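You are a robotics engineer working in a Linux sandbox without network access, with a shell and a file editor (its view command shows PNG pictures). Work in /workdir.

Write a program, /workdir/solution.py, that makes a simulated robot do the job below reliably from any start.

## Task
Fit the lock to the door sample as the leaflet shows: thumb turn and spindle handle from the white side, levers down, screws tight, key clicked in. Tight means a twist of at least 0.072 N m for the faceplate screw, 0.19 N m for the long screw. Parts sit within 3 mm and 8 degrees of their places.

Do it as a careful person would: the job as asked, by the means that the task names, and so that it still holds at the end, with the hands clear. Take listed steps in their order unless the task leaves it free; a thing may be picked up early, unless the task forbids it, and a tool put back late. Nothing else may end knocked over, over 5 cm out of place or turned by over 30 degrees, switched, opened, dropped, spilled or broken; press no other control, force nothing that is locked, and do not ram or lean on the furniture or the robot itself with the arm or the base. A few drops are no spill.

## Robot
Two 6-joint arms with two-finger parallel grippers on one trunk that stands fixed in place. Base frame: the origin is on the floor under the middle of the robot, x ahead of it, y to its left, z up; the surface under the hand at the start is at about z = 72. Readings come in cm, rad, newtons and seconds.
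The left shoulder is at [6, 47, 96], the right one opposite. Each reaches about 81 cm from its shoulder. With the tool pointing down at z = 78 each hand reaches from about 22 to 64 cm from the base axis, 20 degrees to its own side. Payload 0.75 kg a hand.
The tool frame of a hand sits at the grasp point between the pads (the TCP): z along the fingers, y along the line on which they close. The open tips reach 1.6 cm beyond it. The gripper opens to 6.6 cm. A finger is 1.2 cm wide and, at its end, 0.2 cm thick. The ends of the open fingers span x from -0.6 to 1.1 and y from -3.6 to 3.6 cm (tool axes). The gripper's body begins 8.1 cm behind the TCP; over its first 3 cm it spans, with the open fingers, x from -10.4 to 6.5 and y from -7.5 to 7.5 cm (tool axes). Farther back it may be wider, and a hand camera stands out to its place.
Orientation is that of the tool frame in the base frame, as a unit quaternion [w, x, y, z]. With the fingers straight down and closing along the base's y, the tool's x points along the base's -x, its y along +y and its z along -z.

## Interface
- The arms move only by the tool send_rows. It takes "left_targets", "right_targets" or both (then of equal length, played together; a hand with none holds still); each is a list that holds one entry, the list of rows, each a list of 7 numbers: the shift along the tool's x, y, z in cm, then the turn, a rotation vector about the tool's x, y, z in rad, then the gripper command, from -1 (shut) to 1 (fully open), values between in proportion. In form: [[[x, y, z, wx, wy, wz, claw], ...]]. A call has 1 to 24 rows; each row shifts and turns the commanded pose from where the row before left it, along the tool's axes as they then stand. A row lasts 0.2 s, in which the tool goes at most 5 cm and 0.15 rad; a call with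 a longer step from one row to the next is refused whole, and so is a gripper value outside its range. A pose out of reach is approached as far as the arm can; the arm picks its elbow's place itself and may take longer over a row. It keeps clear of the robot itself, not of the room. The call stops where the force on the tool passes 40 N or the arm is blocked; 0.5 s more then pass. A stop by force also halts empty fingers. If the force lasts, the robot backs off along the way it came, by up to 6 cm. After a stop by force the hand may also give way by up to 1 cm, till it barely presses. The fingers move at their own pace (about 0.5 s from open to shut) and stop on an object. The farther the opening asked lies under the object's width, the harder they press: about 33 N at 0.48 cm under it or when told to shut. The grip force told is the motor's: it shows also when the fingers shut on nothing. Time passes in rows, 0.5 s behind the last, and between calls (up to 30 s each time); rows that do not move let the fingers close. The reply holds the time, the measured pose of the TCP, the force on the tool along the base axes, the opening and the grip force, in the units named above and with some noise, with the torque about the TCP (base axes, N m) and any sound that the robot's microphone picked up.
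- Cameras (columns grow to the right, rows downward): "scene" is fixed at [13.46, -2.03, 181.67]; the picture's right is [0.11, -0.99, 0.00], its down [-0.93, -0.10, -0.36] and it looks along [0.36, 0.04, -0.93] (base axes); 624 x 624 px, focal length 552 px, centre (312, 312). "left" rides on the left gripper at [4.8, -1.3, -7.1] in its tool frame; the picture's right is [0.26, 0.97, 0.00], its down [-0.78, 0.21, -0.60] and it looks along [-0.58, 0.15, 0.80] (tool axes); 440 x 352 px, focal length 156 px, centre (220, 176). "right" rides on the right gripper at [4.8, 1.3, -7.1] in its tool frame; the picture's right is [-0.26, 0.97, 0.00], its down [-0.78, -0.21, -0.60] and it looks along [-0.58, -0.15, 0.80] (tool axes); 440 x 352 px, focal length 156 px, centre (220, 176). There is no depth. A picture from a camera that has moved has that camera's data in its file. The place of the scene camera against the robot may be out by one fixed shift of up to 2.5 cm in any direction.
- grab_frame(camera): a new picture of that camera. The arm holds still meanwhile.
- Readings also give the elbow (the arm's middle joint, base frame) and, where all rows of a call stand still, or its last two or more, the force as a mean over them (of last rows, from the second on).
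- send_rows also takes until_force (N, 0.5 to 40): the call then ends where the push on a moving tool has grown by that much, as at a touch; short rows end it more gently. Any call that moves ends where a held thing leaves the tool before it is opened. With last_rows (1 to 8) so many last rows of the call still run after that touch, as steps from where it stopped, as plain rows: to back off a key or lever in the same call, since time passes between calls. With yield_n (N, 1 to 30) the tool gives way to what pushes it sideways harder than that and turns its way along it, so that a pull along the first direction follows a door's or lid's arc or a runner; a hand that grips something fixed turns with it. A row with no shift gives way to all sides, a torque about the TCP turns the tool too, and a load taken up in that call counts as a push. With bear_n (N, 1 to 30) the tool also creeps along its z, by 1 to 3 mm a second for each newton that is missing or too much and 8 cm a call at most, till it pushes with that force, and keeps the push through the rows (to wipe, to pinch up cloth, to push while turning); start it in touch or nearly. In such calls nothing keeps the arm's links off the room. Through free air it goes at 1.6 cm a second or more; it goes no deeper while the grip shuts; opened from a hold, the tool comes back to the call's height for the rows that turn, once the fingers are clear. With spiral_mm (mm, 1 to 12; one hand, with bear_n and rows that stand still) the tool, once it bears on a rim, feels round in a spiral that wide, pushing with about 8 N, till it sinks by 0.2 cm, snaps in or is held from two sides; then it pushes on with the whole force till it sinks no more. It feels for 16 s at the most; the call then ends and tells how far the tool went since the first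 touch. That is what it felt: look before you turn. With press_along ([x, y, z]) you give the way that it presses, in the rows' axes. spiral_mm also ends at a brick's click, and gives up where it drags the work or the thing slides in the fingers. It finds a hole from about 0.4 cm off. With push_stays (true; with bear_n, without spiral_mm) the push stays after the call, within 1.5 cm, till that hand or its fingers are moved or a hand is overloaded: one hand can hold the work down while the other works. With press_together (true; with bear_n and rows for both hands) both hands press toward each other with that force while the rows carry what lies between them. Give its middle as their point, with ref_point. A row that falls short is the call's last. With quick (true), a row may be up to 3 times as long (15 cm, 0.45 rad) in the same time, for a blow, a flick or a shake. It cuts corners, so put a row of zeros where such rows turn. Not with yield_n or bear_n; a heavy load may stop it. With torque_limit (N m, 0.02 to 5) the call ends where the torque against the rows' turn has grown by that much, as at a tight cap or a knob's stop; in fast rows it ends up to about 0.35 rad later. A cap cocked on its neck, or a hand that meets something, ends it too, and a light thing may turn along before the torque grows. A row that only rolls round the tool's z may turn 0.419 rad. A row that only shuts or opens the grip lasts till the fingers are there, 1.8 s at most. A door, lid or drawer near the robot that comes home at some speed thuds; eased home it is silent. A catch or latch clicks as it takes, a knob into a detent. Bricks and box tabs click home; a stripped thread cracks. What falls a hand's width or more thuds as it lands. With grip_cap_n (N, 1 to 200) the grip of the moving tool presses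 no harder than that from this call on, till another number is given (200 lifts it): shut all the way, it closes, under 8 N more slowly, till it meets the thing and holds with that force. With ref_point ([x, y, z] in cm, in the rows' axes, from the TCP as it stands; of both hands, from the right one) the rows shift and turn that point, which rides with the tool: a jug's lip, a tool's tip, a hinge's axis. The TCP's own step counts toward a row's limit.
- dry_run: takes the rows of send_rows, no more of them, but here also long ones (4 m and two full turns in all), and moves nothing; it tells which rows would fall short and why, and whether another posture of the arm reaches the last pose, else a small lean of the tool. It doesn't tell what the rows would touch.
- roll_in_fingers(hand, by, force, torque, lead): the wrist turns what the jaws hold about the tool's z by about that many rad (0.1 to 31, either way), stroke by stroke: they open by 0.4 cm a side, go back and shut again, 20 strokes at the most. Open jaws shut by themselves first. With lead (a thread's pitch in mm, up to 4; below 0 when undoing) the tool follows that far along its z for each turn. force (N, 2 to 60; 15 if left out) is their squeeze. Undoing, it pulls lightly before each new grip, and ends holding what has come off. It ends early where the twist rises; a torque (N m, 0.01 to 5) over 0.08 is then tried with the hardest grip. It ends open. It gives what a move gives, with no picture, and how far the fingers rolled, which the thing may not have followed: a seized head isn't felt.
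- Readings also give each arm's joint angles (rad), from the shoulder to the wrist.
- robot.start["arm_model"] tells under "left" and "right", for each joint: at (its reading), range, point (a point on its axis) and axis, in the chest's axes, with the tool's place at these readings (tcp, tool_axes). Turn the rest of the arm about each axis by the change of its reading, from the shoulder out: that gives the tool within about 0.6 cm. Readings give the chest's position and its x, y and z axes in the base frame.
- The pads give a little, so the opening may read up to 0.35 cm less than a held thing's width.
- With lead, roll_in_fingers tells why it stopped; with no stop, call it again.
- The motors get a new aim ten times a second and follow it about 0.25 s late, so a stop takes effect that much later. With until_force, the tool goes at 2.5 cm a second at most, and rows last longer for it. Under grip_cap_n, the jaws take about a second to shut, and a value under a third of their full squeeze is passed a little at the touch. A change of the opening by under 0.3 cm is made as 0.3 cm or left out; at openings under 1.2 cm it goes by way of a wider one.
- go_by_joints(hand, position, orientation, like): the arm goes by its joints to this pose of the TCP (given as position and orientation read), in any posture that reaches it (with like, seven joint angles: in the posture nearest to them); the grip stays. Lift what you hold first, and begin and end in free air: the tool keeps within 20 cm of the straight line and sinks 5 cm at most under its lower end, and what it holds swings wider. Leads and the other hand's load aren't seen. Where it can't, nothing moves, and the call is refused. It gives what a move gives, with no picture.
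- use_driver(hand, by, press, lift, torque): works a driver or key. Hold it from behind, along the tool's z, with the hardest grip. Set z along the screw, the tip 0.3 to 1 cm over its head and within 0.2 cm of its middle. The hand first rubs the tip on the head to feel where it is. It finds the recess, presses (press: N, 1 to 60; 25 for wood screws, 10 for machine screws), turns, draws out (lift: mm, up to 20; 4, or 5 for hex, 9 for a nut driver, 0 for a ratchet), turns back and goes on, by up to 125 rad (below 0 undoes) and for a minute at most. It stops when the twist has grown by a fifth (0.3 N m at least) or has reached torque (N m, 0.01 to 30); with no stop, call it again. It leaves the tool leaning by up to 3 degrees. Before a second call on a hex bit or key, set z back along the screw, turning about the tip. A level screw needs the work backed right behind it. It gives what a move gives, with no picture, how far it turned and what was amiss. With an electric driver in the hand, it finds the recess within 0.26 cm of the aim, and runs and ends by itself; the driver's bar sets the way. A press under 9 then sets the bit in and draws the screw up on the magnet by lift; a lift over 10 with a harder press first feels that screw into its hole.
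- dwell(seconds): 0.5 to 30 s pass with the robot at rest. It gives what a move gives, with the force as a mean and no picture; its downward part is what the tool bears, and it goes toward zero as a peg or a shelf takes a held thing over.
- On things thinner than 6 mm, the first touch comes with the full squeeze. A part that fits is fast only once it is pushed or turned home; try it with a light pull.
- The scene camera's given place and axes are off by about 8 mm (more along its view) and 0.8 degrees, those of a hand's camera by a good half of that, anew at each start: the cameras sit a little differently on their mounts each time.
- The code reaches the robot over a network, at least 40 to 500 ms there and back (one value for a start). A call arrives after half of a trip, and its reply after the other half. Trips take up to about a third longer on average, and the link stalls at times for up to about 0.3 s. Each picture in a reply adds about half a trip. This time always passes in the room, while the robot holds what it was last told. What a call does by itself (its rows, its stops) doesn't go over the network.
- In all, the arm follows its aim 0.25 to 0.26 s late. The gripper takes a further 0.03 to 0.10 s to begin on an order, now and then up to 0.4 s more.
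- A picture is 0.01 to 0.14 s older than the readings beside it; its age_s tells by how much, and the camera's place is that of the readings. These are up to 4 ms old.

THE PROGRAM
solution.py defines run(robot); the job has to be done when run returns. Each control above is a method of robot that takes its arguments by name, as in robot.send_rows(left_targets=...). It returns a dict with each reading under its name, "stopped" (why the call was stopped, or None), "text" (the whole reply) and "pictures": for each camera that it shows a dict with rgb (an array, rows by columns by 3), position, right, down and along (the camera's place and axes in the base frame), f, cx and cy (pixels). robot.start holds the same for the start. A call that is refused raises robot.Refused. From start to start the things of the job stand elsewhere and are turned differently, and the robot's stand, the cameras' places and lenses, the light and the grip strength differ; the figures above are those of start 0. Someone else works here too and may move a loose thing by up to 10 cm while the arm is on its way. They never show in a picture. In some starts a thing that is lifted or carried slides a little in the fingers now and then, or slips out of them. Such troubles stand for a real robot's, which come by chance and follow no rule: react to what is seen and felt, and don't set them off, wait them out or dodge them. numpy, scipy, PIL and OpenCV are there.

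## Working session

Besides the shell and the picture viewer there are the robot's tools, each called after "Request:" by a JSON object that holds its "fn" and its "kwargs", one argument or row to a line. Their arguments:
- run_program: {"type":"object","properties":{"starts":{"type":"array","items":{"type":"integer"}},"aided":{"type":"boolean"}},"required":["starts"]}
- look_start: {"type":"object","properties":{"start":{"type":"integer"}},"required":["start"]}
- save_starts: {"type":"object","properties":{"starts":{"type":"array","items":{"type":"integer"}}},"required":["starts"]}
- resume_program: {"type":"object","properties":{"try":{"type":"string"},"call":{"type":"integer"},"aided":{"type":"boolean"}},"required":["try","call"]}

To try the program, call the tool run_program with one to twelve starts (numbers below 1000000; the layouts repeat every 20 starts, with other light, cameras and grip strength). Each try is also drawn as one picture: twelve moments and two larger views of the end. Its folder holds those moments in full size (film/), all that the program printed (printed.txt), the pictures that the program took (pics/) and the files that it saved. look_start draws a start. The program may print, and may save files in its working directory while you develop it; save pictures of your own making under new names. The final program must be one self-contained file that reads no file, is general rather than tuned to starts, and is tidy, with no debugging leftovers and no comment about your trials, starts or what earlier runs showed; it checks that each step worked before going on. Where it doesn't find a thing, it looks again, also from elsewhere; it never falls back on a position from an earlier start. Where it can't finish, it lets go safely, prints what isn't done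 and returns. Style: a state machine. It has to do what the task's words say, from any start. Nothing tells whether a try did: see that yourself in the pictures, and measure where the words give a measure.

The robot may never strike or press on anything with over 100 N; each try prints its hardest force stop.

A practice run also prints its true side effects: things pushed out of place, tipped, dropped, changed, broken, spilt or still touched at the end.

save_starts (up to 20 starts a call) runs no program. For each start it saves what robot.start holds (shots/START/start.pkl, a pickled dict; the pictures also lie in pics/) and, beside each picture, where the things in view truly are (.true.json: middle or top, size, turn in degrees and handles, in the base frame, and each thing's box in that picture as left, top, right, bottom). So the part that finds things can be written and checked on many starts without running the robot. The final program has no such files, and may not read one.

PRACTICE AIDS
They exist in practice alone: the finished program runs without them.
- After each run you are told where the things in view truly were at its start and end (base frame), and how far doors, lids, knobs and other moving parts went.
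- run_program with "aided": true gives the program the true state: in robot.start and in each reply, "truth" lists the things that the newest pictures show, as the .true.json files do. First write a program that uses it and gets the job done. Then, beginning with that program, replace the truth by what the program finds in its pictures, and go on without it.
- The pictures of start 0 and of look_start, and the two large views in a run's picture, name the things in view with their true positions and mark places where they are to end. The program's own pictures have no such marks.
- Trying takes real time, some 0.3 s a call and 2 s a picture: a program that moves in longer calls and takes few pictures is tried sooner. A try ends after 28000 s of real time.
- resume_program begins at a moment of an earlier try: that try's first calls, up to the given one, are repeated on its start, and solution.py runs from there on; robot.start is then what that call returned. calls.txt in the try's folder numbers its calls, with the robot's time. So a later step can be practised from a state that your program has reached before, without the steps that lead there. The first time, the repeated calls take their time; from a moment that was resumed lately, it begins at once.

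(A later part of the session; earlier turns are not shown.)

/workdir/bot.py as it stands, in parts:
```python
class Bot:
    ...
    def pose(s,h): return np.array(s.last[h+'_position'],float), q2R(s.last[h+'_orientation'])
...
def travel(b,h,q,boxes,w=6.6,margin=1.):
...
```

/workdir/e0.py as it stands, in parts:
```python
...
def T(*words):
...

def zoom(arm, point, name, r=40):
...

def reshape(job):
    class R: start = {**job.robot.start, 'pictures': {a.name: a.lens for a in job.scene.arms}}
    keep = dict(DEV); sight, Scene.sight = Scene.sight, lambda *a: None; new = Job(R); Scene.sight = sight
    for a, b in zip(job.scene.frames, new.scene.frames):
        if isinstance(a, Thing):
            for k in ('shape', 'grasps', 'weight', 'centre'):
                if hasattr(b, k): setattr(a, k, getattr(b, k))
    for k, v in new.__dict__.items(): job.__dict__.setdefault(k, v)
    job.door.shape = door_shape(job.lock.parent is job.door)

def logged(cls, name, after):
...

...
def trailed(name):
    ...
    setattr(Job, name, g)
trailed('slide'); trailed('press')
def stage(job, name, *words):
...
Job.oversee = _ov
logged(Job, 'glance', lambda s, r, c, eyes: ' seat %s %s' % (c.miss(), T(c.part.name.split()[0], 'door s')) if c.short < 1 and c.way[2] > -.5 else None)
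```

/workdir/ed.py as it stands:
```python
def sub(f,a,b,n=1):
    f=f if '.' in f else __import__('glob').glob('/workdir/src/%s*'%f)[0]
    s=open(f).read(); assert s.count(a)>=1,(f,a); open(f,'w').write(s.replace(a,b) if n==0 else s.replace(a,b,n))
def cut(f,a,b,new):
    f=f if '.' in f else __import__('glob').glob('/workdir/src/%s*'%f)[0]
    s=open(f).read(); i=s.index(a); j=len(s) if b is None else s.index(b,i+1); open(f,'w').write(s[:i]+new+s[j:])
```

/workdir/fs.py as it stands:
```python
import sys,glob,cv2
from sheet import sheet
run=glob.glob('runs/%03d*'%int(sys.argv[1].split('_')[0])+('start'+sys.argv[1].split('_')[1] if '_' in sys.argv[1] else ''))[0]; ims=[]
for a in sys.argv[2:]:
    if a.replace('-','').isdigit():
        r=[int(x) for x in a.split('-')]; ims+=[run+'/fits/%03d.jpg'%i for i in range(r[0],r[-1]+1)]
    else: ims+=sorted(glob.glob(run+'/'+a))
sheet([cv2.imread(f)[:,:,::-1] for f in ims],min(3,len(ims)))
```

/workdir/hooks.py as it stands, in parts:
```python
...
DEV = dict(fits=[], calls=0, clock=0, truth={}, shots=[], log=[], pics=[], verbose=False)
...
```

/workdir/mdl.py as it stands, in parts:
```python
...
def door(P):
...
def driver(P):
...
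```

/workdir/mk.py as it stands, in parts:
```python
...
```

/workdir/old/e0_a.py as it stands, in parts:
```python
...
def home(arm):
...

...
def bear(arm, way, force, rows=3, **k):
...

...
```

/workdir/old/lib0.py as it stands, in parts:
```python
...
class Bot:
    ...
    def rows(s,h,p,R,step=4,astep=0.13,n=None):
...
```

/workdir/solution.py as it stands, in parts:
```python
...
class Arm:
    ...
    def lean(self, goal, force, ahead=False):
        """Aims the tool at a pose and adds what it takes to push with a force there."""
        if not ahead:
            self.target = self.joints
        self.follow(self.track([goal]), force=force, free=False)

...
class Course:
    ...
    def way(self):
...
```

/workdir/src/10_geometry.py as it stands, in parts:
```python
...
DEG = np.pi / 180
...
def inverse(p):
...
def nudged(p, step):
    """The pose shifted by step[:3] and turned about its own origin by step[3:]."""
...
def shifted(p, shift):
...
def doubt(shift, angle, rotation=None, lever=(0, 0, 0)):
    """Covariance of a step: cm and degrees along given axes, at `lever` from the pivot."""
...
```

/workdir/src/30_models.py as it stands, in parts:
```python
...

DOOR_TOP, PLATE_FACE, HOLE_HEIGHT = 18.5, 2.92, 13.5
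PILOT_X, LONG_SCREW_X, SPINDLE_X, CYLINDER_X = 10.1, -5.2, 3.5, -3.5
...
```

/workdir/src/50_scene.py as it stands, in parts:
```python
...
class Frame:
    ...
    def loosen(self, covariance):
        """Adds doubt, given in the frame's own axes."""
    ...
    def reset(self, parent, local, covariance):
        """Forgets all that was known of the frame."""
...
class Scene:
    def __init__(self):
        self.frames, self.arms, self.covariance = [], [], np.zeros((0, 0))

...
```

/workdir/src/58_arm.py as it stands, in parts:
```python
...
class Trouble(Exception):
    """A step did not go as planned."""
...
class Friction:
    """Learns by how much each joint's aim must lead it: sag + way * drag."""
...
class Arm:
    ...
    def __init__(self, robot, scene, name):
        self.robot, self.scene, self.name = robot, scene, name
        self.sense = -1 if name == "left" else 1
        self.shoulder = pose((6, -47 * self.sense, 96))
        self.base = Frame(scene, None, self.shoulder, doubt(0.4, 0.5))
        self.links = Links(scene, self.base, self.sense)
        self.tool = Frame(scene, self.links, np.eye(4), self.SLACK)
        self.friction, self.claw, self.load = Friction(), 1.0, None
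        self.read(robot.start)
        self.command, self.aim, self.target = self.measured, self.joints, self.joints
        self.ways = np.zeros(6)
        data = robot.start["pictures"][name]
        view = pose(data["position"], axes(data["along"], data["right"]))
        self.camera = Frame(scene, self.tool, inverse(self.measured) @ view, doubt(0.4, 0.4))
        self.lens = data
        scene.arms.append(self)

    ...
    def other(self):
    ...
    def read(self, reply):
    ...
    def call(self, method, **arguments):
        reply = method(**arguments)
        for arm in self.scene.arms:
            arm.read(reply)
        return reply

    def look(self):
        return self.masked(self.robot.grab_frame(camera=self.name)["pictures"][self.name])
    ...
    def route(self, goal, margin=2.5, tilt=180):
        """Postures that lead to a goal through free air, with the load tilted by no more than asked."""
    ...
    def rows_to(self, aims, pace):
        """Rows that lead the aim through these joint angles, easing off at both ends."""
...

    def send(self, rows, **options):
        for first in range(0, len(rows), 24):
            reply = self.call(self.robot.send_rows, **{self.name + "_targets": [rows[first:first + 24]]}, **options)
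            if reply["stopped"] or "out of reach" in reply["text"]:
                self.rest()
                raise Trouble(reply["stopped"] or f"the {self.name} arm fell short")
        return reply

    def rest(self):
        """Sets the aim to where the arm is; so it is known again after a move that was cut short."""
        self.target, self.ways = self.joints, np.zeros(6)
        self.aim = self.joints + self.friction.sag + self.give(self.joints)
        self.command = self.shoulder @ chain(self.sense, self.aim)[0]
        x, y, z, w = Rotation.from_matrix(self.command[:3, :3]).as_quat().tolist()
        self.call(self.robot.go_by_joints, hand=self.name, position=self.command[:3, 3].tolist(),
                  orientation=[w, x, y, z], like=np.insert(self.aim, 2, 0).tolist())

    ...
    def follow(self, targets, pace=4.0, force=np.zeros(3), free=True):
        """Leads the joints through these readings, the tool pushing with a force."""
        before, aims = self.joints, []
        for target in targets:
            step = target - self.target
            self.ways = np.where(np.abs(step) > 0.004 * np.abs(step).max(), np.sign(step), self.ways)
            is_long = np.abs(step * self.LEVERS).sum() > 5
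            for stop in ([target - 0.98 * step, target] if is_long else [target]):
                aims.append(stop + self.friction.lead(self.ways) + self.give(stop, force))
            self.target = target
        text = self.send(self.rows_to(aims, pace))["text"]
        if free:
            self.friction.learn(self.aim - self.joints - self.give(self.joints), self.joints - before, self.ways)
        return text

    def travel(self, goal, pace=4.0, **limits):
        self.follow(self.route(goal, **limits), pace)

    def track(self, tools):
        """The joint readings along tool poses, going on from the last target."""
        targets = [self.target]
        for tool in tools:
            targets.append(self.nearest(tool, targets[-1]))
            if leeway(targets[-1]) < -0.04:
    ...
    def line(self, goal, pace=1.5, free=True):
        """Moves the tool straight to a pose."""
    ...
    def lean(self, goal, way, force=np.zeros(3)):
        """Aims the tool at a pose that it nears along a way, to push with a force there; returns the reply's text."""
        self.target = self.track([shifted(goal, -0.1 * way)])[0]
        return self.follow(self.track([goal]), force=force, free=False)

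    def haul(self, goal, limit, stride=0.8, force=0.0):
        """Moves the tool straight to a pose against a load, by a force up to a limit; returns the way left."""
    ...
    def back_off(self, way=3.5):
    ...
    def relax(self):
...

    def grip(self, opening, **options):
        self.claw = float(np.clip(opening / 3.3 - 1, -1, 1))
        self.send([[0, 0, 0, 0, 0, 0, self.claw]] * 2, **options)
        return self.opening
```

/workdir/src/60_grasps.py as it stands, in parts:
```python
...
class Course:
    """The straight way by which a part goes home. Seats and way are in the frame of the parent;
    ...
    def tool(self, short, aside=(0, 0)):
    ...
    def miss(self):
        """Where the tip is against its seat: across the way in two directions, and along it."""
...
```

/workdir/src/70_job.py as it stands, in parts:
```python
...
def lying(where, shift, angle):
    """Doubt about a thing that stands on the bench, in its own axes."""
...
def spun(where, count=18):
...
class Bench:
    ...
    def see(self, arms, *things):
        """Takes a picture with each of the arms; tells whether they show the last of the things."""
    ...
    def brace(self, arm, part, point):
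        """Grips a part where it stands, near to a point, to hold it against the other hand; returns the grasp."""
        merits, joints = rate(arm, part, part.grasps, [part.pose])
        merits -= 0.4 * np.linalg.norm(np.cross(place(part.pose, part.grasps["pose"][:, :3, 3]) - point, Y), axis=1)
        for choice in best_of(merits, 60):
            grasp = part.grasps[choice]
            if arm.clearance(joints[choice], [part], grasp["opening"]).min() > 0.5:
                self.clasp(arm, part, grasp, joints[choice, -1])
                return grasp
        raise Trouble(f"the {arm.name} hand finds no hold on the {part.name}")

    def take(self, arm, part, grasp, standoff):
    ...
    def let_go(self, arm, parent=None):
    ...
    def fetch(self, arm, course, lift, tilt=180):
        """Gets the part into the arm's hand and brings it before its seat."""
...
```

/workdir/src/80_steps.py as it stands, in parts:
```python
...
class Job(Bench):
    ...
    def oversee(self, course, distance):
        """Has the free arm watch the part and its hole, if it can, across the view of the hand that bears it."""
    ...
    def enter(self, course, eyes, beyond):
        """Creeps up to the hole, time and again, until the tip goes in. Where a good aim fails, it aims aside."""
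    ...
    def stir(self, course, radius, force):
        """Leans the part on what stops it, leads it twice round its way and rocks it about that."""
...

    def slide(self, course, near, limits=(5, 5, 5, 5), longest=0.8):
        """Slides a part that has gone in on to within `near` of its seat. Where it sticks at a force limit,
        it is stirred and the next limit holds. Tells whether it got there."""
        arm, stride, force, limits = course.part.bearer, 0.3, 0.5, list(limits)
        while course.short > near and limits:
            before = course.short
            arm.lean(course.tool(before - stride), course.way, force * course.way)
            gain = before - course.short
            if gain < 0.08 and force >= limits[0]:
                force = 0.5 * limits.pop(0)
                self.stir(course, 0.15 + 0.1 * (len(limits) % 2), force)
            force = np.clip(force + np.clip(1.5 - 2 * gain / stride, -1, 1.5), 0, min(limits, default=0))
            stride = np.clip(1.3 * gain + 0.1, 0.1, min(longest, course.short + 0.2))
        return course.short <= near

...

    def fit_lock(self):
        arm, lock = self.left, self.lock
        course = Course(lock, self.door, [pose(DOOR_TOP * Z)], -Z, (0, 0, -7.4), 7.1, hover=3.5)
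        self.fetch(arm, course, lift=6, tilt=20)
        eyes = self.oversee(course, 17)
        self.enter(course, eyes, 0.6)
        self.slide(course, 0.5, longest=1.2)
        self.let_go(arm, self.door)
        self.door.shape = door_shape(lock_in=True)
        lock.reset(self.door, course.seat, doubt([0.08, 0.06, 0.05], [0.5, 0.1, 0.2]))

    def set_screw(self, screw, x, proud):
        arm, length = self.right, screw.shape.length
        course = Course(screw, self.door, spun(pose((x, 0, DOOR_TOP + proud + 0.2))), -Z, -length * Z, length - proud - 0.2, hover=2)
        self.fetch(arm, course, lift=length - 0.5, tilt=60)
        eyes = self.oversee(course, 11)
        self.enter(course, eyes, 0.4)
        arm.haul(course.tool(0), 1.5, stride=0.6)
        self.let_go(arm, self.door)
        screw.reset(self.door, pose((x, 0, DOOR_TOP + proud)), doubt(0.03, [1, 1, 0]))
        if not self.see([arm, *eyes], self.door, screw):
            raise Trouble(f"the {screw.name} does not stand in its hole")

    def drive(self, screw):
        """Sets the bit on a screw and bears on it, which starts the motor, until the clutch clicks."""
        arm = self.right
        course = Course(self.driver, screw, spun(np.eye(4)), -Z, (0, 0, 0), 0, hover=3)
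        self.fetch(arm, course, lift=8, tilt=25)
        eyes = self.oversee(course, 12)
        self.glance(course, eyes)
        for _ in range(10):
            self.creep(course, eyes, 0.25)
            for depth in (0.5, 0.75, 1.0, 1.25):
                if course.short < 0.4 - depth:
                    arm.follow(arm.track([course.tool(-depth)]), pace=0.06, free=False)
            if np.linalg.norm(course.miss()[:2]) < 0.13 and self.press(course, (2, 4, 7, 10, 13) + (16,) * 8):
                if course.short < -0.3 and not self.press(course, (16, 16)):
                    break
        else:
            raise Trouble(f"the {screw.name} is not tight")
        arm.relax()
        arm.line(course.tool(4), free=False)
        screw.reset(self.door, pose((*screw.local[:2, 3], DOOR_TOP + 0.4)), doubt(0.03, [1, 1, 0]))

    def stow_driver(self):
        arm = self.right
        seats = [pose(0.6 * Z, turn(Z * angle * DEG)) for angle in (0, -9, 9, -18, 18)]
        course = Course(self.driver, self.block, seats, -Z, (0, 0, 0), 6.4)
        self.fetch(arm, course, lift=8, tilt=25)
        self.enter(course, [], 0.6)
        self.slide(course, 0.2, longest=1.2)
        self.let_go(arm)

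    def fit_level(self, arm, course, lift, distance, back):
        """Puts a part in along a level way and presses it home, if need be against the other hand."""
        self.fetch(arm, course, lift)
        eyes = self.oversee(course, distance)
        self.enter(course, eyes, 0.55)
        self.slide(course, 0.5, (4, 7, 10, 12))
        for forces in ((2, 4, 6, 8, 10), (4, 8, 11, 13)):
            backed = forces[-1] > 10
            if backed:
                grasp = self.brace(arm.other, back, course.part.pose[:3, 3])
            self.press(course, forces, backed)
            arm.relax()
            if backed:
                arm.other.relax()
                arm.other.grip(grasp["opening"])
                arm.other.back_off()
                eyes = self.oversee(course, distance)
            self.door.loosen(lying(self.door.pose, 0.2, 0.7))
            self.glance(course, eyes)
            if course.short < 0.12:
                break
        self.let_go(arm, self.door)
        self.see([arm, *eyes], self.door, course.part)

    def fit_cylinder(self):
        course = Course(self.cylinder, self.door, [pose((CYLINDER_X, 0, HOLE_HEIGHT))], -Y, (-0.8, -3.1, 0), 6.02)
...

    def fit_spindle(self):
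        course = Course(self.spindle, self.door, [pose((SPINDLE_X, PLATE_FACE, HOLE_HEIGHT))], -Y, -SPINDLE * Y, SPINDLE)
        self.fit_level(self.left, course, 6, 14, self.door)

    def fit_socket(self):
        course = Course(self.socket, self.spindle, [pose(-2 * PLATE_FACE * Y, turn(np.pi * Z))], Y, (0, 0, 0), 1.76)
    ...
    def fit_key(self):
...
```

View /workdir/v/a.png

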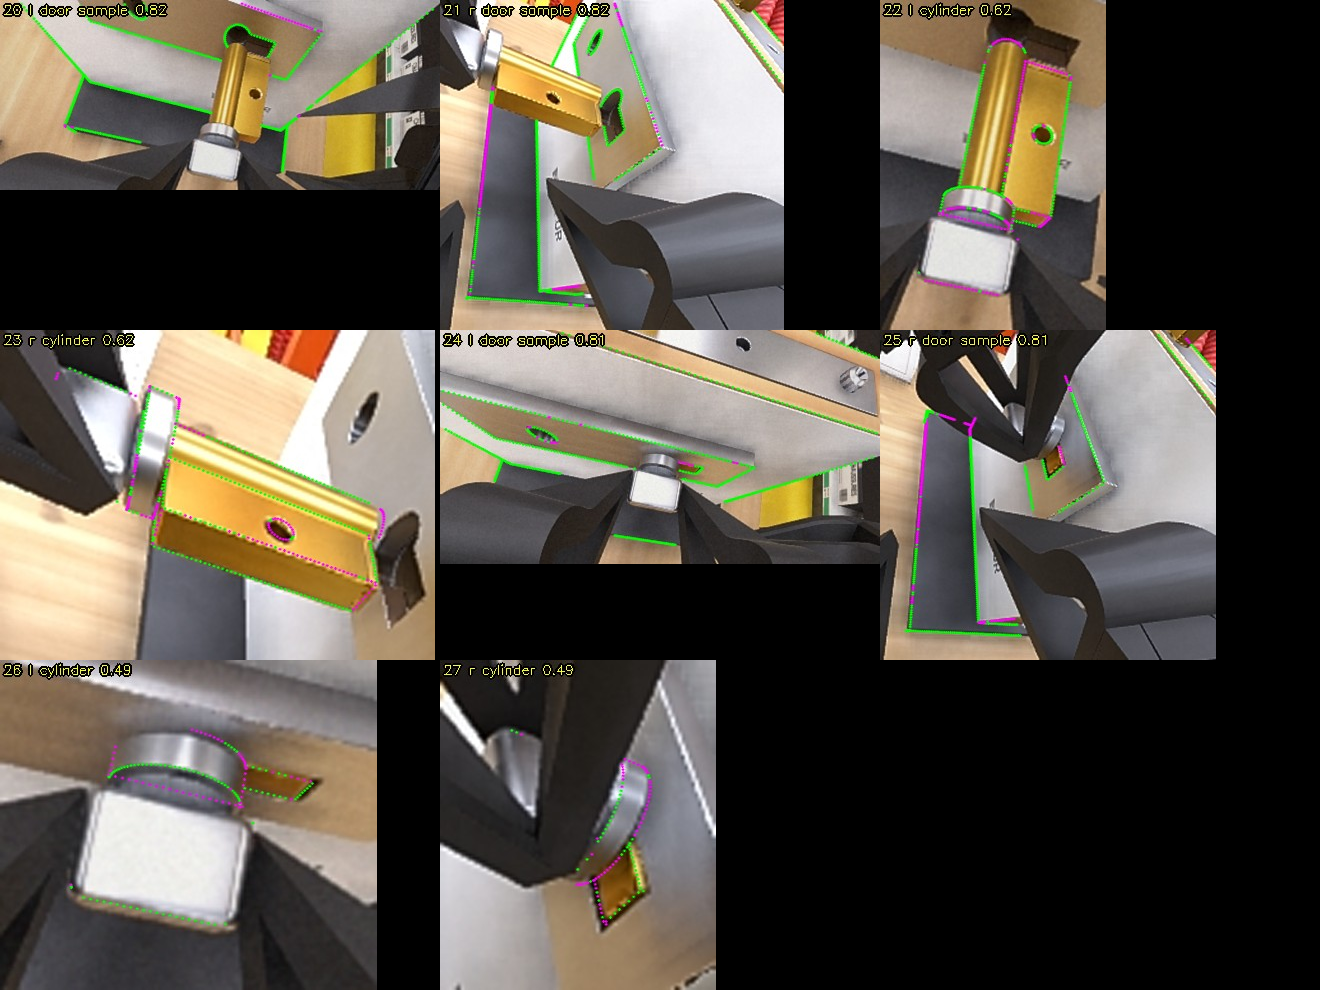

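```bash
cd /workdir
python3 - <<'EOF'
from ed import *
sub('50',"self.frames, self.arms, self.covariance = [], [], np.zeros((0, 0))","self.frames, self.arms, self.covariance, self.clicks = [], [], np.zeros((0, 0)), 0")
sub('58',"""            arm.read(reply)
        return reply
""","""            arm.read(reply)
        self.scene.clicks += "click" in reply["text"]
        return reply
""")
sub('58',"""                raise Trouble(reply["stopped"] or f"the {self.name} arm fell short")
        return reply
""","""                raise Trouble(reply["stopped"] or f"the {self.name} arm fell short")
""")
sub('58','text = self.send(self.rows_to(aims, pace))["text"]','self.send(self.rows_to(aims, pace))')
sub('58','        return text\n','')
sub('58',"to push with a force there; returns the reply's text.","to push with a force there.")
sub('58',"return self.follow(self.track([goal]), force=force, free=False)","self.follow(self.track([goal]), force=force, free=False)")
sub('70','''to hold it against the other hand; returns the grasp."""''','''to hold it against the other hand."""''')
sub('70','''                return grasp
        raise Trouble(f"the {arm.name} hand finds no hold on the {part.name}")
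''','''                arm.backing = arm.tool.pose
                return
        raise Trouble(f"the {arm.name} hand finds no hold on the {part.name}")

    def unbrace(self, arm):
        arm.backing = None
        arm.relax()
        arm.grip(arm.opening + 1.5)
        arm.back_off()
''')
sub('58',"self.friction, self.claw, self.load = Friction(), 1.0, None","self.friction, self.claw, self.load, self.backing = Friction(), 1.0, None, None")
cut('80','    def slide(','    def fit_lock(','''    def bear(self, course, stride, force):
        """Aims the part a stride further and pushes on it; a hand that backs the work pushes back."""
        arm = course.part.bearer
        if arm.other.backing is not None:
            arm.other.lean(arm.other.backing, -course.way, -max(force - 2.5, 0) * course.way)
        arm.lean(course.tool(course.short - stride), course.way, force * course.way)

    def slide(self, course, near, limit=5.0, longest=0.8):
        """Slides a part that has gone in on to within `near` of its seat, and stirs it where it sticks."""
        stride, force, patience = 0.3, 0.5, 3.0
        while course.short > near and patience > 0:
            before, most = course.short, limit * (0.6 if patience == 3 else 1)
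            self.bear(course, stride, force)
            gain = before - course.short
            if gain < 0.08 and force >= most:
                force *= 0.7
                self.stir(course, 0.3 - 0.05 * patience, force)
                patience -= 0.2 if before - course.short > 0.1 else 1
            force = np.clip(force + np.clip(1.5 - 2 * gain / stride, -1, 1.5), 0, most)
            stride = np.clip(1.3 * gain + 0.1, 0.1, min(longest, course.short + 0.2))
        return course.short <= near

    def press(self, course, forces):
        """Pushes on a part by one force after the other, until it clicks or strays; tells whether it clicked."""
        clicks = self.scene.clicks
        for force in forces:
            self.bear(course, 0.1, force)
            if self.scene.clicks > clicks or np.linalg.norm(course.miss()[:2]) > 0.3 + 0.02 * force:
                break
        return self.scene.clicks > clicks

    def send_home(self, course, eyes, limit):
        """Slides and presses a part on by a force up to a limit, and sees whether it is home."""
        arm = course.part.bearer
        if self.slide(course, 0.45, limit):
            self.press(course, np.linspace(0, limit, 5)[1:])
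        if arm.other.backing is not None:
            self.bear(course, 0, limit / 2)
        self.bear(course, 0, 0)
        self.door.loosen(lying(self.door.pose, 0.2, 0.7))
        self.see([arm, *eyes], self.door, course.parent, course.part)
        return course.short < 0.15

''')
cut('80','    def fit_level(','    def fit_cylinder(','''    def fit_level(self, arm, course, lift, distance, back):
        """Puts a part in along a level way and presses it home, if need be against the other hand."""
        self.fetch(arm, course, lift)
        eyes = self.oversee(course, distance)
        self.enter(course, eyes, 0.55)
        if back is not self.door or not self.send_home(course, eyes, 6.5):
            self.brace(arm.other, back, course.part.pose[:3, 3])
            self.send_home(course, [], 13)
            self.unbrace(arm.other)
        self.let_go(arm, self.door)
        self.see([arm, *eyes], self.door, course.part)

''')
sub('e0.py',"logged(Job, 'glance', lambda s, r, c, eyes: ' seat %s %s' % (c.miss(), T(c.part.name.split()[0], 'door s')) if c.short < 1 and c.way[2] > -.5 else None)",
"logged(Job, 'send_home', lambda s, r, c, *a: ' seat %s %s' % (c.miss(), [t[0] for t in T(c.part.name.split()[0], 'door s')]))")
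sub('e0.py',"    job.door.shape =","    for a in job.scene.arms: a.__dict__.setdefault('backing', None)\n    job.scene.__dict__.setdefault('clicks', 0)\n    job.door.shape =")
EOF
cat > e1.py <<'EOF'
def develop(job):
    DEV["fitlog"] = False
    job.fit_cylinder(); stage(job, 'cylinder', 'cylinder', 'door s')
    job.set_screw(job.screws[2], LONG_SCREW_X, 1.3); stage(job, 'long', 'long')
    job.drive(job.screws[2]); print(T('long')); job.stow_driver(); stage(job, 'driven2', 'electric')
    job.fit_spindle(); stage(job, 'spindle', 'spindle', 'door s')
EOF
python3 mk.py e1.py runs/061_start13/ck_driven.pkl
```

```text
['== driven  call 223  t=440.9  cpu 2\n']
```

Request:
{"fn": "resume_program", "kwargs": {
  "try": "061_start13",
  "call": 223,
  "aided": true
}}

```text
start 13: the program ran to its end; ended at 710 s after 136 calls; force stops 0; side effects: none; picture: runs/063_start13/film.png
truly, at the start (base frame, cm): mortise lock middle [55.0, 16.9, 77.5], turned -77.0 degrees; lock cylinder middle [58.9, 38.3, 74.5], turned 167.0 degrees; spindle handle middle [39.2, 31.4, 72.9], turned -8.0 degrees; socket handle middle [52.8, -22.2, 72.9], turned -16.0 degrees; door key middle [70.2, -19.8, 74.4], turned -86.0 degrees; faceplate screw middle [48.0, -34.1, 76.8], turned -104.0 degrees; faceplate screw middle [47.0, -38.0, 76.8], turned -104.0 degrees; long screw middle [46.1, -41.9, 75.4], turned -104.0 degrees; door sample middle [57.0, -5.0, 81.2], turned -90.0 degrees; screw stand middle [47.0, -38.0, 74.2], turned -104.0 degrees; electric cross screwdriver middle [64.8, -35.8, 87.9], turned -71.0 degrees; lock holder middle [55.0, 16.9, 74.0], turned -77.0 degrees
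truly, at the end (base frame, cm): mortise lock middle [53.0, -4.7, 87.7], turned -89.0 degrees; lock cylinder middle [49.1, -3.3, 85.4], turned -91.0 degrees; spindle handle middle [39.2, 31.4, 72.9], turned -8.0 degrees; socket handle middle [52.8, -22.2, 72.9], turned -16.0 degrees; door key middle [70.2, -19.8, 74.4], turned -86.0 degrees; faceplate screw middle [42.9, -4.8, 89.7], turned 134.0 degrees; long screw middle [47.8, -4.8, 88.5], turned 171.0 degrees; door sample middle [53.0, -4.6, 81.2], turned -89.0 degrees; lock holder middle [55.0, 16.9, 74.0], turned -76.0 degrees; key rest middle [70.2, -20.0, 73.0], turned -86.0 degrees; electric cross screwdriver middle [65.1, -35.8, 87.9], turned -56.0 degrees; screw stand middle [47.0, -38.0, 74.2], turned -105.0 degrees; way bar (green end pushed in: it drives in; red: o middle [64.7, -36.0, 82.9], slid to 0.5 (shut -0.5, open 0.5); electric cross screwdriver shaft middle [65.0, -35.7, 77.5], turned to -4680.4 degrees (shut 0.0, open 360.0); tool block middle [65.0, -35.7, 75.5], turned -71.0 degrees; cylinder rest middle [58.6, 37.2, 73.0], turned -126.0 degrees
truly, parts that move: way bar (green end pushed in: it drives in; red: o slides from -5 (shut) to 5 (open) mm: 5 at the start, 5 to 5 on the way, 5 at the end; electric cross screwdriver shaft turns from 0 (shut) to 360 (open) degrees: -4680.4 at the start, -4680.4 to -4680.4 on the way, -4680.4 at the end
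 took l cylinder w3.22 -31/90d q[ 0.2  0.9  1.2 -0.1  1.1  1.1]
 took r cylinder w3.24 39/12u q[ 1.2  0.6  1.6  0.9 -0.6  1.9]
 took l cylinder w3.16 -59/14u q[ 0.8  0.4  1.9  2.6  0.6 -0.2]
 enter [ 0.05 -0.16 -0.36] [ 0.11 -0.29  0.11] -87/35u
 enter [-0.12 -0.11 -0.22] [ 0.06 -0.11  0.43] -87/34u
 slide 5.12@0(-0,-1) 4.46@0(-0,-1) 3.72@0(-1,-1) 2.94@0(-1,0) 2.04@0(-0,-1) 1.18@0(0,-1) 0.37@0(-1,-1)
 press 0.15@2(-1,-1) -0.09@3(-1,0) -0.09@5(0,-0) -0.11@6(0,-1)
  fit32 c306 lr cylinder 0.36/68 [0.00 -0.01 0.00 | 0.0 0.0 -0.0] chi 0.7 UNSEEN
 seat [ 0.02 -0.08  0.1 ] [[49.1, -3.3, 85.4], [53.0, -4.6, 81.2], [58.6, 37.2, 73.0]]
  fit36 c311 lr cylinder 0.33/86 [-0.00 -0.02 -0.01 | -0.0 0.0 0.0] chi 0.9 UNSEEN
[([49.1, -3.3, 85.4], -91.0, 89), ([53.0, -4.6, 81.2], -89.0, 0), ([58.6, 37.2, 73.0], -126.0, 0)]
== cylinder  call 314  t=628.7  cpu 54
 took r long screw w0.80 76/30d q[-0.3  0.7  2.  -1.9 -1.1  0.5]
 enter [ 0.07  0.16 -0.26] [ 0.24  0.13 -0.11] -10/29d
 enter [ 0.01  0.07 -0.26] [0.03 0.08 0.45] -10/30d
 haul left 0.06
  fit63 c359 rl long screw 0.44/67 [-0.01 0.05 -0.02 | 0.1 0.3 0.0] chi 1.5 UNSEEN
 TROUBLE c359 the long screw does not stand in its hole
== fail  call 359  t=709.5  cpu 74
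Traceback (most recent call last):
  File "solution.py", line 1971, in run
  File "solution.py", line 2076, in develop
  File "solution.py", line 1812, in set_screw
<run_path>.Trouble: the long screw does not stand in its hole
cpu 74
```

```bash
cd /workdir && python3 - <<'EOF'
from ed import *
cut('80','    def set_screw(','    def drive(','''    def set_screw(self, screw, x):
        arm, length = self.right, screw.shape.length
        seats = spun(pose((x, 0, DOOR_TOP + PROUD + 0.2)))
        course = Course(screw, self.door, seats, -Z, -length * Z, length - PROUD - 0.2, hover=2)
        self.fetch(arm, course, lift=length - 0.5, tilt=60)
        eyes = self.oversee(course, 11)
        self.enter(course, eyes, 0.4)
        arm.haul(course.tool(0), 1.5, stride=0.6)
        self.let_go(arm, self.door)
        screw.reset(self.door, pose((x, 0, DOOR_TOP + PROUD)), doubt(0.03, [1, 1, 0]))
        if not self.see([arm, *eyes], self.door, screw):
            raise Trouble(f"the {screw.name} does not stand in its hole")

''')
sub('30',"DOOR_TOP, PLATE_FACE, HOLE_HEIGHT = 18.5, 2.92, 13.5","DOOR_TOP, PLATE_FACE, HOLE_HEIGHT, PROUD = 18.5, 2.92, 13.5, 0.9")
EOF
cat > e1.py <<'EOF'
def develop(job):
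    DEV["fitlog"] = False
    job.screws[2].reset(job.door, pose((LONG_SCREW_X, 0, DOOR_TOP + PROUD)), doubt(0.03, [1, 1, 0]))
    job.drive(job.screws[2]); print(T('long')); job.stow_driver(); stage(job, 'driven2', 'screwdriver')
    job.fit_spindle(); stage(job, 'spindle', 'spindle', 'door s')
    job.fit_socket(); stage(job, 'socket', 'handle', 'door s')
EOF
python3 mk.py e1.py runs/063_start13/ck_fail.pkl; python3 fs.py 63 32-33 36-37 63-64
```

```text
['== fail  call 359  t=709.5  cpu 74\n']
```

View /workdir/v/a.png

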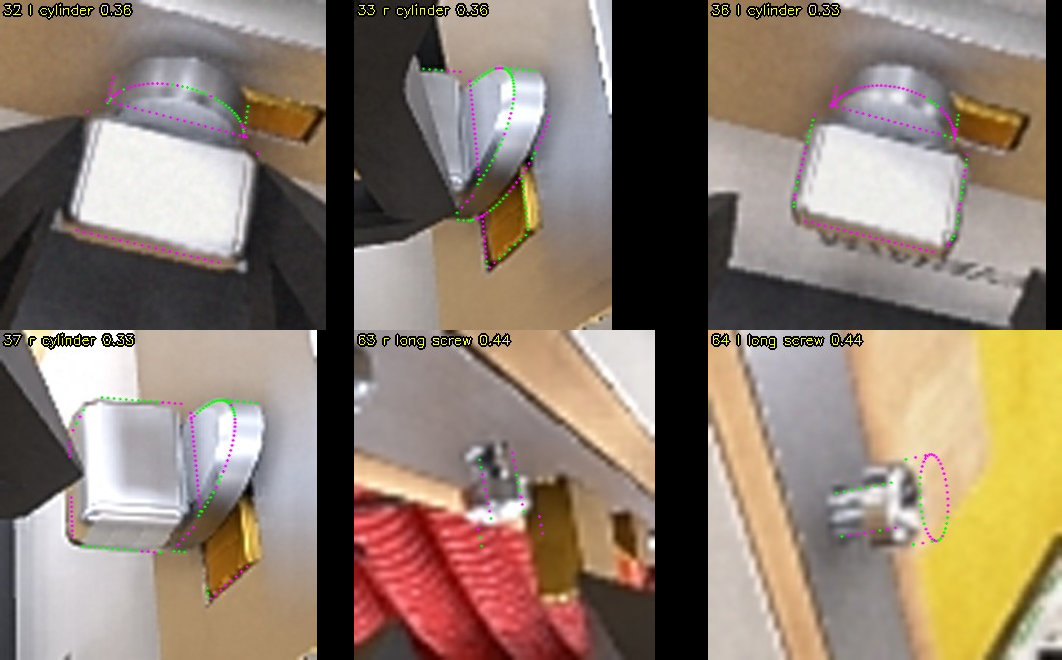

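Request:
{"fn": "resume_program", "kwargs": {
  "try": "063_start13",
  "call": 359,
  "aided": true
}}

```text
start 13: the program ran to its end; ended at 1036 s after 170 calls; force stops 0; side effects: wj outer is still touched; picture: runs/064_start13/film.png
truly, at the start (base frame, cm): mortise lock middle [55.0, 16.9, 77.5], turned -77.0 degrees; lock cylinder middle [58.9, 38.3, 74.5], turned 167.0 degrees; spindle handle middle [39.2, 31.4, 72.9], turned -8.0 degrees; socket handle middle [52.8, -22.2, 72.9], turned -16.0 degrees; door key middle [70.2, -19.8, 74.4], turned -86.0 degrees; faceplate screw middle [48.0, -34.1, 76.8], turned -104.0 degrees; faceplate screw middle [47.0, -38.0, 76.8], turned -104.0 degrees; long screw middle [46.1, -41.9, 75.4], turned -104.0 degrees; door sample middle [57.0, -5.0, 81.2], turned -90.0 degrees; screw stand middle [47.0, -38.0, 74.2], turned -104.0 degrees; electric cross screwdriver middle [64.8, -35.8, 87.9], turned -71.0 degrees; lock holder middle [55.0, 16.9, 74.0], turned -77.0 degrees
truly, at the end (base frame, cm): mortise lock middle [52.9, -4.8, 87.7], turned -89.0 degrees; lock cylinder middle [49.0, -3.3, 85.4], turned -91.0 degrees; spindle handle middle [56.5, -3.0, 80.5], turned -89.0 degrees; socket handle middle [40.7, 1.7, 96.1], turned 116.0 degrees; door key middle [70.2, -19.8, 74.4], turned -86.0 degrees; faceplate screw middle [42.9, -4.9, 89.7], turned 134.0 degrees; door sample middle [53.0, -4.7, 81.2], turned -89.0 degrees; lock holder middle [55.0, 16.9, 74.0], turned -76.0 degrees; electric cross screwdriver middle [64.7, -35.6, 87.9], turned -54.0 degrees; way bar (green end pushed in: it drives in; red: o middle [64.3, -36.0, 82.8], slid to 0.5 (shut -0.5, open 0.5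); key rest middle [70.2, -20.0, 73.0], turned -86.0 degrees; screw stand middle [47.0, -38.0, 74.2], turned -105.0 degrees; tool block middle [64.9, -35.7, 75.5], turned -71.0 degrees; cylinder rest middle [58.6, 37.2, 73.0], turned -126.0 degrees
truly, parts that move: way bar (green end pushed in: it drives in; red: o slides from -5 (shut) to 5 (open) mm: 5 at the start, 5 to 5 on the way, 5 at the end; electric cross screwdriver shaft turns from 0 (shut) to 360 (open) degrees: -4680.4 at the start, -6868.6 to -4680.4 on the way, -6868.5 at the end
 took r driver w4.16 35/10u q[-0.   0.7  1.8  2.3  0.9  0.4]
 enter [ 0.11  0.03 -0.29] [-0.05  0.09 -0.08] 100/10u
  [390] heard: click
 press 0.07@2(-1,1) 0.03@4(-1,1) -0.12@7(-0,0) -0.24@10(-0,1) -0.46@13(-0,1) -0.54@16(-0,0)
 press -0.54@16(-0,0) -0.54@16(-0,0)
[([47.9, -4.8, 88.4], 170.0, 1)]
  fit21 c398 r driver 0.78/51 [1.12 0.45 -0.02 | 1.9 -4.5 1.5] chi 0.8 SHIFT(0.25)
 enter [-0.05 -0.03 -0.16] [ 0.02 -0.04  0.52] 34/14u
 slide 5.37@0(-0,-0) 4.52@0(1,-1) 3.29@0(1,-1) 2.05@0(1,-1) 0.88@0(1,-1) 0.05@0(2,-1)
[([64.7, -35.6, 87.9], -54.0, 1), ([64.8, -35.7, 77.5], None, None)]
== driven2  call 415  t=831.4  cpu 28
 took l spindle handle w1.82 -142/90u q[ 0.3  0.5  2.2 -0.   0.5  0.2]
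 took r spindle handle w1.60 87/36u q[0.7 0.7 1.1 0.9 0.9 0.6]
 took l spindle handle w1.66 -39/13u q[ 1.1  0.5  1.4  1.3 -0.4  1.5]
 enter [-0.04  0.01 -0.18] [ 0.14 -0.02  0.6 ] -88/35u
 slide 6.40@1(-1,1) 5.47@0(0,1) 5.15@0(3,-2) 4.37@1(-1,-1) 3.39@0(-0,-0) 2.42@0(-0,-0) 1.46@0(-0,0) 0.55@0(-0,-0) -0.14@0(-0,-1)
 press -0.13@2(-0,-2) -0.12@3(0,-2) -0.13@5(0,-2) -0.13@7(1,-2)
  fit52 c488 lr spindle handle 0.73/153 [-0.07 0.18 0.21 | -2.8 0.6 -1.3] chi 1.0 SHIFT(0.56)
 seat [-0.13  0.23 -0.09] [[56.4, -3.0, 80.5], [53.0, -4.7, 81.2]]
[([56.5, -3.0, 80.5], -89.0, 87), ([53.0, -4.7, 81.2], -89.0, 0)]
== spindle  call 495  t=974.4  cpu 60
 took r socket handle w1.80 -156/90u q[ 0.5  0.8  1.4 -0.   1.   0.7]
 took l socket handle w1.64 -110/18u q[0.6 0.8 0.9 1.2 1.4 0.9]
  [528] right hand out of reach, approached as far as the arm can: row 4 (row 4: the arm can't take that pose from this posture; short by 0.8 cm and 0.052 rad)
 TROUBLE c529 the right arm fell short
== fail  call 529  t=1035.9  cpu 70
Traceback (most recent call last):
  File "solution.py", line 1972, in run
  File "solution.py", line 2079, in develop
  File "solution.py", line 1867, in fit_socket
  File "solution.py", line 1847, in fit_level
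  File "solution.py", line 1648, in fetch
  File "solution.py", line 1631, in hand_over
  File "solution.py", line 2026, in g
  File "solution.py", line 1578, in take
  File "solution.py", line 1546, in clasp
  File "solution.py", line 1189, in travel
  File "solution.py", line 2038, in _f2
  File "solution.py", line 1983, in _logged_follow
  File "solution.py", line 1184, in follow
  File "solution.py", line 1154, in send
<run_path>.Trouble: the right arm fell short
cpu 70
```

```bash
cd /workdir && python3 - <<'EOF'
from ed import *
cut('58','    def send(','    def rest(','''    def send(self, rows):
        for first in range(0, len(rows), 24):
            reply = self.call(self.robot.send_rows, **{self.name + "_targets": [rows[first:first + 24]]})
            if reply["stopped"] or "out of reach" in reply["text"]:
                self.rest()
                if reply["stopped"]:
                    raise Trouble(reply["stopped"])
                return

''')
sub('58','''    def travel(self, goal, pace=4.0, **limits):
        self.follow(self.route(goal, **limits), pace)
''','''    def travel(self, goal, pace=4.0, **limits):
        for _ in range(4):
            self.follow(self.route(goal, **limits), pace)
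            if np.abs(self.joints - goal).max() < 0.1:
                return
            self.rest()
        raise Trouble(f"the {self.name} arm does not get there")
''')
sub('58',"def grip(self, opening, **options):","def grip(self, opening):")
sub('58',"self.claw]] * 2, **options)","self.claw]] * 2)")
EOF
cat > e1.py <<'EOF'
def tip(job):
    job.left.look(); d=[t['pivot']+[t['now']]+t['axis'] for t in DEV['last'] if 'shaft' in t['name']]
    return d, T('long','lock cyl')
def develop(job):
    DEV["fitlog"] = False
    job.screws[2].reset(job.door, pose((LONG_SCREW_X, 0, DOOR_TOP + PROUD)), doubt(0.03, [1, 1, 0]))
    print(tip(job)); DEV['each']=lambda arm: print('   ',*tip(job))
    job.drive(job.screws[2]); DEV['each']=None; print(tip(job)); zoom(job.left, job.screws[2].pose[:3,3], 'z1', 25)
    job.stow_driver(); stage(job, 'driven2', 'screwdriver')
EOF
python3 mk.py e1.py runs/063_start13/ck_fail.pkl
```

```text
['== fail  call 359  t=709.5  cpu 74\n']
```

Request:
{"fn": "resume_program", "kwargs": {
  "try": "063_start13",
  "call": 359,
  "aided": true
}}

```text
start 13: the program ran to its end; ended at 833 s after 66 calls; force stops 0; side effects: none; picture: runs/065_start13/film.png
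truly, at the start (base frame, cm): mortise lock middle [55.0, 16.9, 77.5], turned -77.0 degrees; lock cylinder middle [58.9, 38.3, 74.5], turned 167.0 degrees; spindle handle middle [39.2, 31.4, 72.9], turned -8.0 degrees; socket handle middle [52.8, -22.2, 72.9], turned -16.0 degrees; door key middle [70.2, -19.8, 74.4], turned -86.0 degrees; faceplate screw middle [48.0, -34.1, 76.8], turned -104.0 degrees; faceplate screw middle [47.0, -38.0, 76.8], turned -104.0 degrees; long screw middle [46.1, -41.9, 75.4], turned -104.0 degrees; door sample middle [57.0, -5.0, 81.2], turned -90.0 degrees; screw stand middle [47.0, -38.0, 74.2], turned -104.0 degrees; electric cross screwdriver middle [64.8, -35.8, 87.9], turned -71.0 degrees; lock holder middle [55.0, 16.9, 74.0], turned -77.0 degrees
truly, at the end (base frame, cm): mortise lock middle [53.1, -4.6, 87.7], turned -89.0 degrees; lock cylinder middle [49.2, -3.2, 85.4], turned -91.0 degrees; spindle handle middle [39.2, 31.4, 72.9], turned -8.0 degrees; socket handle middle [52.8, -22.2, 72.9], turned -16.0 degrees; door key middle [70.2, -19.8, 74.4], turned -86.0 degrees; faceplate screw middle [43.1, -4.7, 89.7], turned 134.0 degrees; faceplate screw middle [63.3, -4.5, 89.7], turned 88.0 degrees; long screw middle [47.9, -4.7, 88.0], turned 170.0 degrees; screw stand middle [47.0, -38.0, 74.2], turned -105.0 degrees; electric cross screwdriver middle [64.7, -35.7, 87.9], turned -55.0 degrees; way bar (green end pushed in: it drives in; red: o middle [64.4, -36.0, 82.8], slid to 0.5 (shut -0.5, open 0.5); cylinder rest middle [58.6, 37.2, 73.0], turned -126.0 degrees; electric cross screwdriver shaft middle [64.9, -35.7, 77.5], turned to -6868.4 degrees (shut 0.0, open 360.0)
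truly, parts that move: way bar (green end pushed in: it drives in; red: o slides from -5 (shut) to 5 (open) mm: 5 at the start, 5 to 5 on the way, 5 at the end; electric cross screwdriver shaft turns from 0 (shut) to 360 (open) degrees: -4680.4 at the start, -6868.5 to -4680.4 on the way, -6868.4 at the end
([[65.0, -35.7, 72.6, -4680.4, 0.01, 0.0, 1.0]], [([49.1, -3.3, 85.4], -91.0, 89), ([47.8, -4.8, 88.5], 171.0, 0)])
 took r driver w4.16 34/10u q[-0.   0.7  1.8  2.4  0.9  0.4]
 enter [-0.03  0.04 -0.11] [-0.08 -0.02 -0.04] 99/10u
    [[47.8, -4.7, 91.2, -4710.1, 0.02, 0.0, 1.0]] [([49.1, -3.3, 85.4], -91.0, 89), ([47.8, -4.8, 88.5], 142.0, 0)]
    [[47.8, -4.8, 91.1, -4903.2, 0.02, 0.0, 1.0]] [([49.1, -3.3, 85.4], -90.0, 89), ([47.8, -4.8, 88.4], -41.0, 0)]
    [[47.8, -4.8, 91.0, -5278.0, 0.01, 0.01, 1.0]] [([49.1, -3.3, 85.4], -91.0, 89), ([47.8, -4.8, 88.4], -52.0, 0)]
    [[47.8, -4.8, 90.8, -6038.9, 0.0, 0.01, 1.0]] [([49.1, -3.3, 85.4], -91.0, 89), ([47.8, -4.8, 88.2], -92.0, 0)]
  [395] heard: click
    [[47.8, -4.8, 90.6, -6868.5, -0.01, 0.02, 1.0]] [([49.1, -3.3, 85.4], -91.0, 89), ([47.8, -4.8, 88.0], 171.0, 0)]
 press -0.00@2(-1,-0) -0.04@4(-1,0) -0.18@7(-1,0) -0.36@10(-1,-0) -0.56@13(-0,-0)
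    [[47.8, -4.8, 90.6, -6868.5, -0.02, 0.02, 1.0]] [([49.1, -3.3, 85.4], -91.0, 89), ([47.8, -4.8, 88.0], 171.0, 0)]
    [[47.8, -4.8, 90.6, -6868.5, -0.02, 0.02, 1.0]] [([49.1, -3.3, 85.4], -91.0, 89), ([47.8, -4.8, 88.0], 171.0, 0)]
 press -0.56@16(-0,-0) -0.56@16(-0,-0)
([[48.0, -4.7, 90.9, -6868.4, 0.0, 0.0, 1.0]], [([49.3, -3.2, 85.7], -156.0, 90), ([48.0, -4.7, 88.3], 170.0, 1)])
  fit21 c408 r driver 0.76/50 [1.20 0.44 0.00 | 1.8 -4.9 1.4] chi 0.7 SHIFT(0.26)
 enter [-0.07 -0.08  0.  ] [-0.08 -0.02  0.49] 33/15u
 slide 5.44@0(-1,-0) 4.53@0(-2,-0) 3.29@0(-1,-1) 2.02@0(-0,-1) 0.73@0(-0,-1) 0.00@0(1,-1)
[([64.7, -35.7, 87.9], -55.0, 1), ([64.9, -35.7, 77.5], None, None)]
== driven2  call 425  t=832.9  cpu 28
cpu 28
```

```bash
cd /workdir
python3 - <<'EOF'
from ed import *
sub('80','''        arm.relax()
        arm.line(course.tool(4), free=False)
''','''        self.draw_bit(course)
''')
sub('80','''    def stow_driver(''','''    def draw_bit(self, course):
        """Pulls lightly and turns back by degrees, as the twist that is left clamps the bit in the recess."""
        arm, seated, short = self.right, self.driver.pose, course.short
        for angle in np.arange(0, 18, 1.5):
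            arm.lean(nudged(seated, np.r_[0.8 * Z, angle * DEG * Z]) @ inverse(self.driver.local), Z)
            if course.short > short + 0.45:
                break
        arm.line(shifted(arm.tool.pose, 4 * Z), free=False)

    def stow_driver(''')
sub('e0.py',"trailed('slide'); trailed('press')","trailed('slide'); trailed('press'); trailed('draw_bit')")
EOF
cat > e1.py <<'EOF'
def develop(job):
    DEV["fitlog"] = False
    job.fit_socket(); stage(job, 'socket', 'handle', 'door s')
    job.fit_key(); stage(job, 'key', 'key', 'door s')
EOF
python3 mk.py e1.py runs/064_start13/ck_spindle.pkl
```

```text
['== spindle  call 495  t=974.4  cpu 60\n']
```

Request:
{"fn": "resume_program", "kwargs": {
  "try": "064_start13",
  "call": 495,
  "aided": true
}}

```text
start 13: the program ran to its end; ended at 1145 s after 97 calls; force stops 0; side effects: wj inner is still touched; wj outer is still touched; picture: runs/066_start13/film.png
truly, at the start (base frame, cm): mortise lock middle [55.0, 16.9, 77.5], turned -77.0 degrees; lock cylinder middle [58.9, 38.3, 74.5], turned 167.0 degrees; spindle handle middle [39.2, 31.4, 72.9], turned -8.0 degrees; socket handle middle [52.8, -22.2, 72.9], turned -16.0 degrees; door key middle [70.2, -19.8, 74.4], turned -86.0 degrees; faceplate screw middle [48.0, -34.1, 76.8], turned -104.0 degrees; faceplate screw middle [47.0, -38.0, 76.8], turned -104.0 degrees; long screw middle [46.1, -41.9, 75.4], turned -104.0 degrees; door sample middle [57.0, -5.0, 81.2], turned -90.0 degrees; screw stand middle [47.0, -38.0, 74.2], turned -104.0 degrees; electric cross screwdriver middle [64.8, -35.8, 87.9], turned -71.0 degrees; lock holder middle [55.0, 16.9, 74.0], turned -77.0 degrees
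truly, at the end (base frame, cm): mortise lock middle [52.9, -4.8, 87.7], turned -89.0 degrees; lock cylinder middle [49.0, -3.3, 85.4], turned -91.0 degrees; spindle handle middle [56.4, -2.8, 80.5], turned -89.0 degrees; socket handle middle [56.5, -10.6, 80.7], turned -96.0 degrees; door key middle [70.2, -19.8, 74.4], turned -86.0 degrees; long screw middle [47.7, -4.8, 88.0], turned 171.0 degrees; door sample middle [53.0, -4.7, 81.2], turned -89.0 degrees; lock holder middle [55.0, 16.9, 74.0], turned -76.0 degrees; key rest middle [70.2, -20.0, 73.0], turned -86.0 degrees; electric cross screwdriver middle [64.7, -35.6, 87.9], turned -54.0 degrees; way bar (green end pushed in: it drives in; red: o middle [64.3, -36.0, 82.8], slid to 0.5 (shut -0.5, open 0.5); tool block middle [64.9, -35.7, 75.5], turned -71.0 degrees; screw stand middle [47.0, -38.0, 74.2], turned -105.0 degrees; cylinder rest middle [58.6, 37.2, 73.0], turned -126.0 degrees; leaflet middle [85.8, 27.4, 85.3], turned -95.0 degrees
truly, parts that move: way bar (green end pushed in: it drives in; red: o slides from -5 (shut) to 5 (open) mm: 5 at the start, 5 to 5 on the way, 5 at the end; electric cross screwdriver shaft turns from 0 (shut) to 360 (open) degrees: -4680.4 at the start, -6868.6 to -4680.4 on the way, -6868.5 at the end
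 took r socket handle w1.80 -119/90u q[ 0.5  0.8  1.4 -0.   1.   0.7]
 took l socket handle w1.60 -70/47u q[0.8 0.5 1.2 0.3 0.8 1.2]
  [528] right hand out of reach, approached as far as the arm can: row 4 (row 4: the arm can't take that pose from this posture; short by 0.5 cm and 0.035 rad)
 took r socket handle w1.66 71/19u q[ 0.8  0.3  1.8 -1.2 -0.5 -1.9]
 enter [-0.01 -0.   -0.17] [0.2  0.01 0.11] 90/37u
 enter [-0.06  0.01 -0.29] [0.16 0.1  0.22] 90/37u
  fit36 c567 rl spindle handle 0.44/70 [0.02 0.00 -0.00 | -0.0 -0.0 0.1] chi 1.4 UNSEEN
 enter [-0.08  0.12 -0.25] [ 0.09 -0.01  0.45] 90/36u
 slide 0.61@1(-0,-0) 0.16@0(1,0)
  [591] stopped in row 4 (right hand): the arm was blocked; the commanded pose is now the measured one
 TROUBLE c592 stopped in row 4 (right hand): the arm was blocked; the commanded pose is now the measured one
 press 0.13@3(1,1) 0.11@7(1,2) 0.12@10(1,2)
== fail  call 592  t=1144.9  cpu 28
Traceback (most recent call last):
  File "solution.py", line 1987, in run
  File "solution.py", line 2091, in develop
  File "solution.py", line 1882, in fit_socket
  File "solution.py", line 1867, in fit_level
  File "solution.py", line 2041, in g
  File "solution.py", line 1790, in send_home
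  File "solution.py", line 2073, in g
  File "solution.py", line 1781, in press
  File "solution.py", line 1760, in bear
  File "solution.py", line 2063, in _l2
  File "solution.py", line 1236, in lean
  File "solution.py", line 2053, in _f2
  File "solution.py", line 1998, in _logged_follow
  File "solution.py", line 1186, in follow
  File "solution.py", line 1155, in send
<run_path>.Trouble: stopped in row 4 (right hand): the arm was blocked; the commanded pose is now the measured one
cpu 28
```

```bash
cd /workdir && python3 - <<'EOF'
from ed import *
sub('80',"-max(force - 2.5, 0) * course.way)","-min(force + 1, 9) * course.way)")
sub('80',"self.send_home(course, [], 13)","self.send_home(course, [], 11 if back is self.door else 6)")
sub('80',"""        self.fit_level(self.left, course, 6, 14, self.door)
""","""        self.fit_level(self.left, course, 6, 14, self.door)
        self.spindle.play = doubt([0.03, 0.5, 0.03], 2)
""")
sub('e1.py',"    job.fit_socket()","    job.spindle.play = doubt([0.03, 0.5, 0.03], 2)\n    job.fit_socket()")
EOF
python3 mk.py e1.py runs/064_start13/ck_spindle.pkl; python3 fs.py 66 34-42
```

```text
['== spindle  call 495  t=974.4  cpu 60\n'][ WARN:0@0.014] global loadsave.cpp:275 findDecoder imread_('runs/066_start13/fits/042.jpg'): can't open/read file: check file path/integrity
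Traceback (most recent call last):
  File "/workdir/fs.py", line 8, in <module>
    sheet([cv2.imread(f)[:,:,::-1] for f in ims],min(3,len(ims)))
           ~~~~~~~~~~~~~^^^^^^^^^^
TypeError: 'NoneType' object is not subscriptable
```

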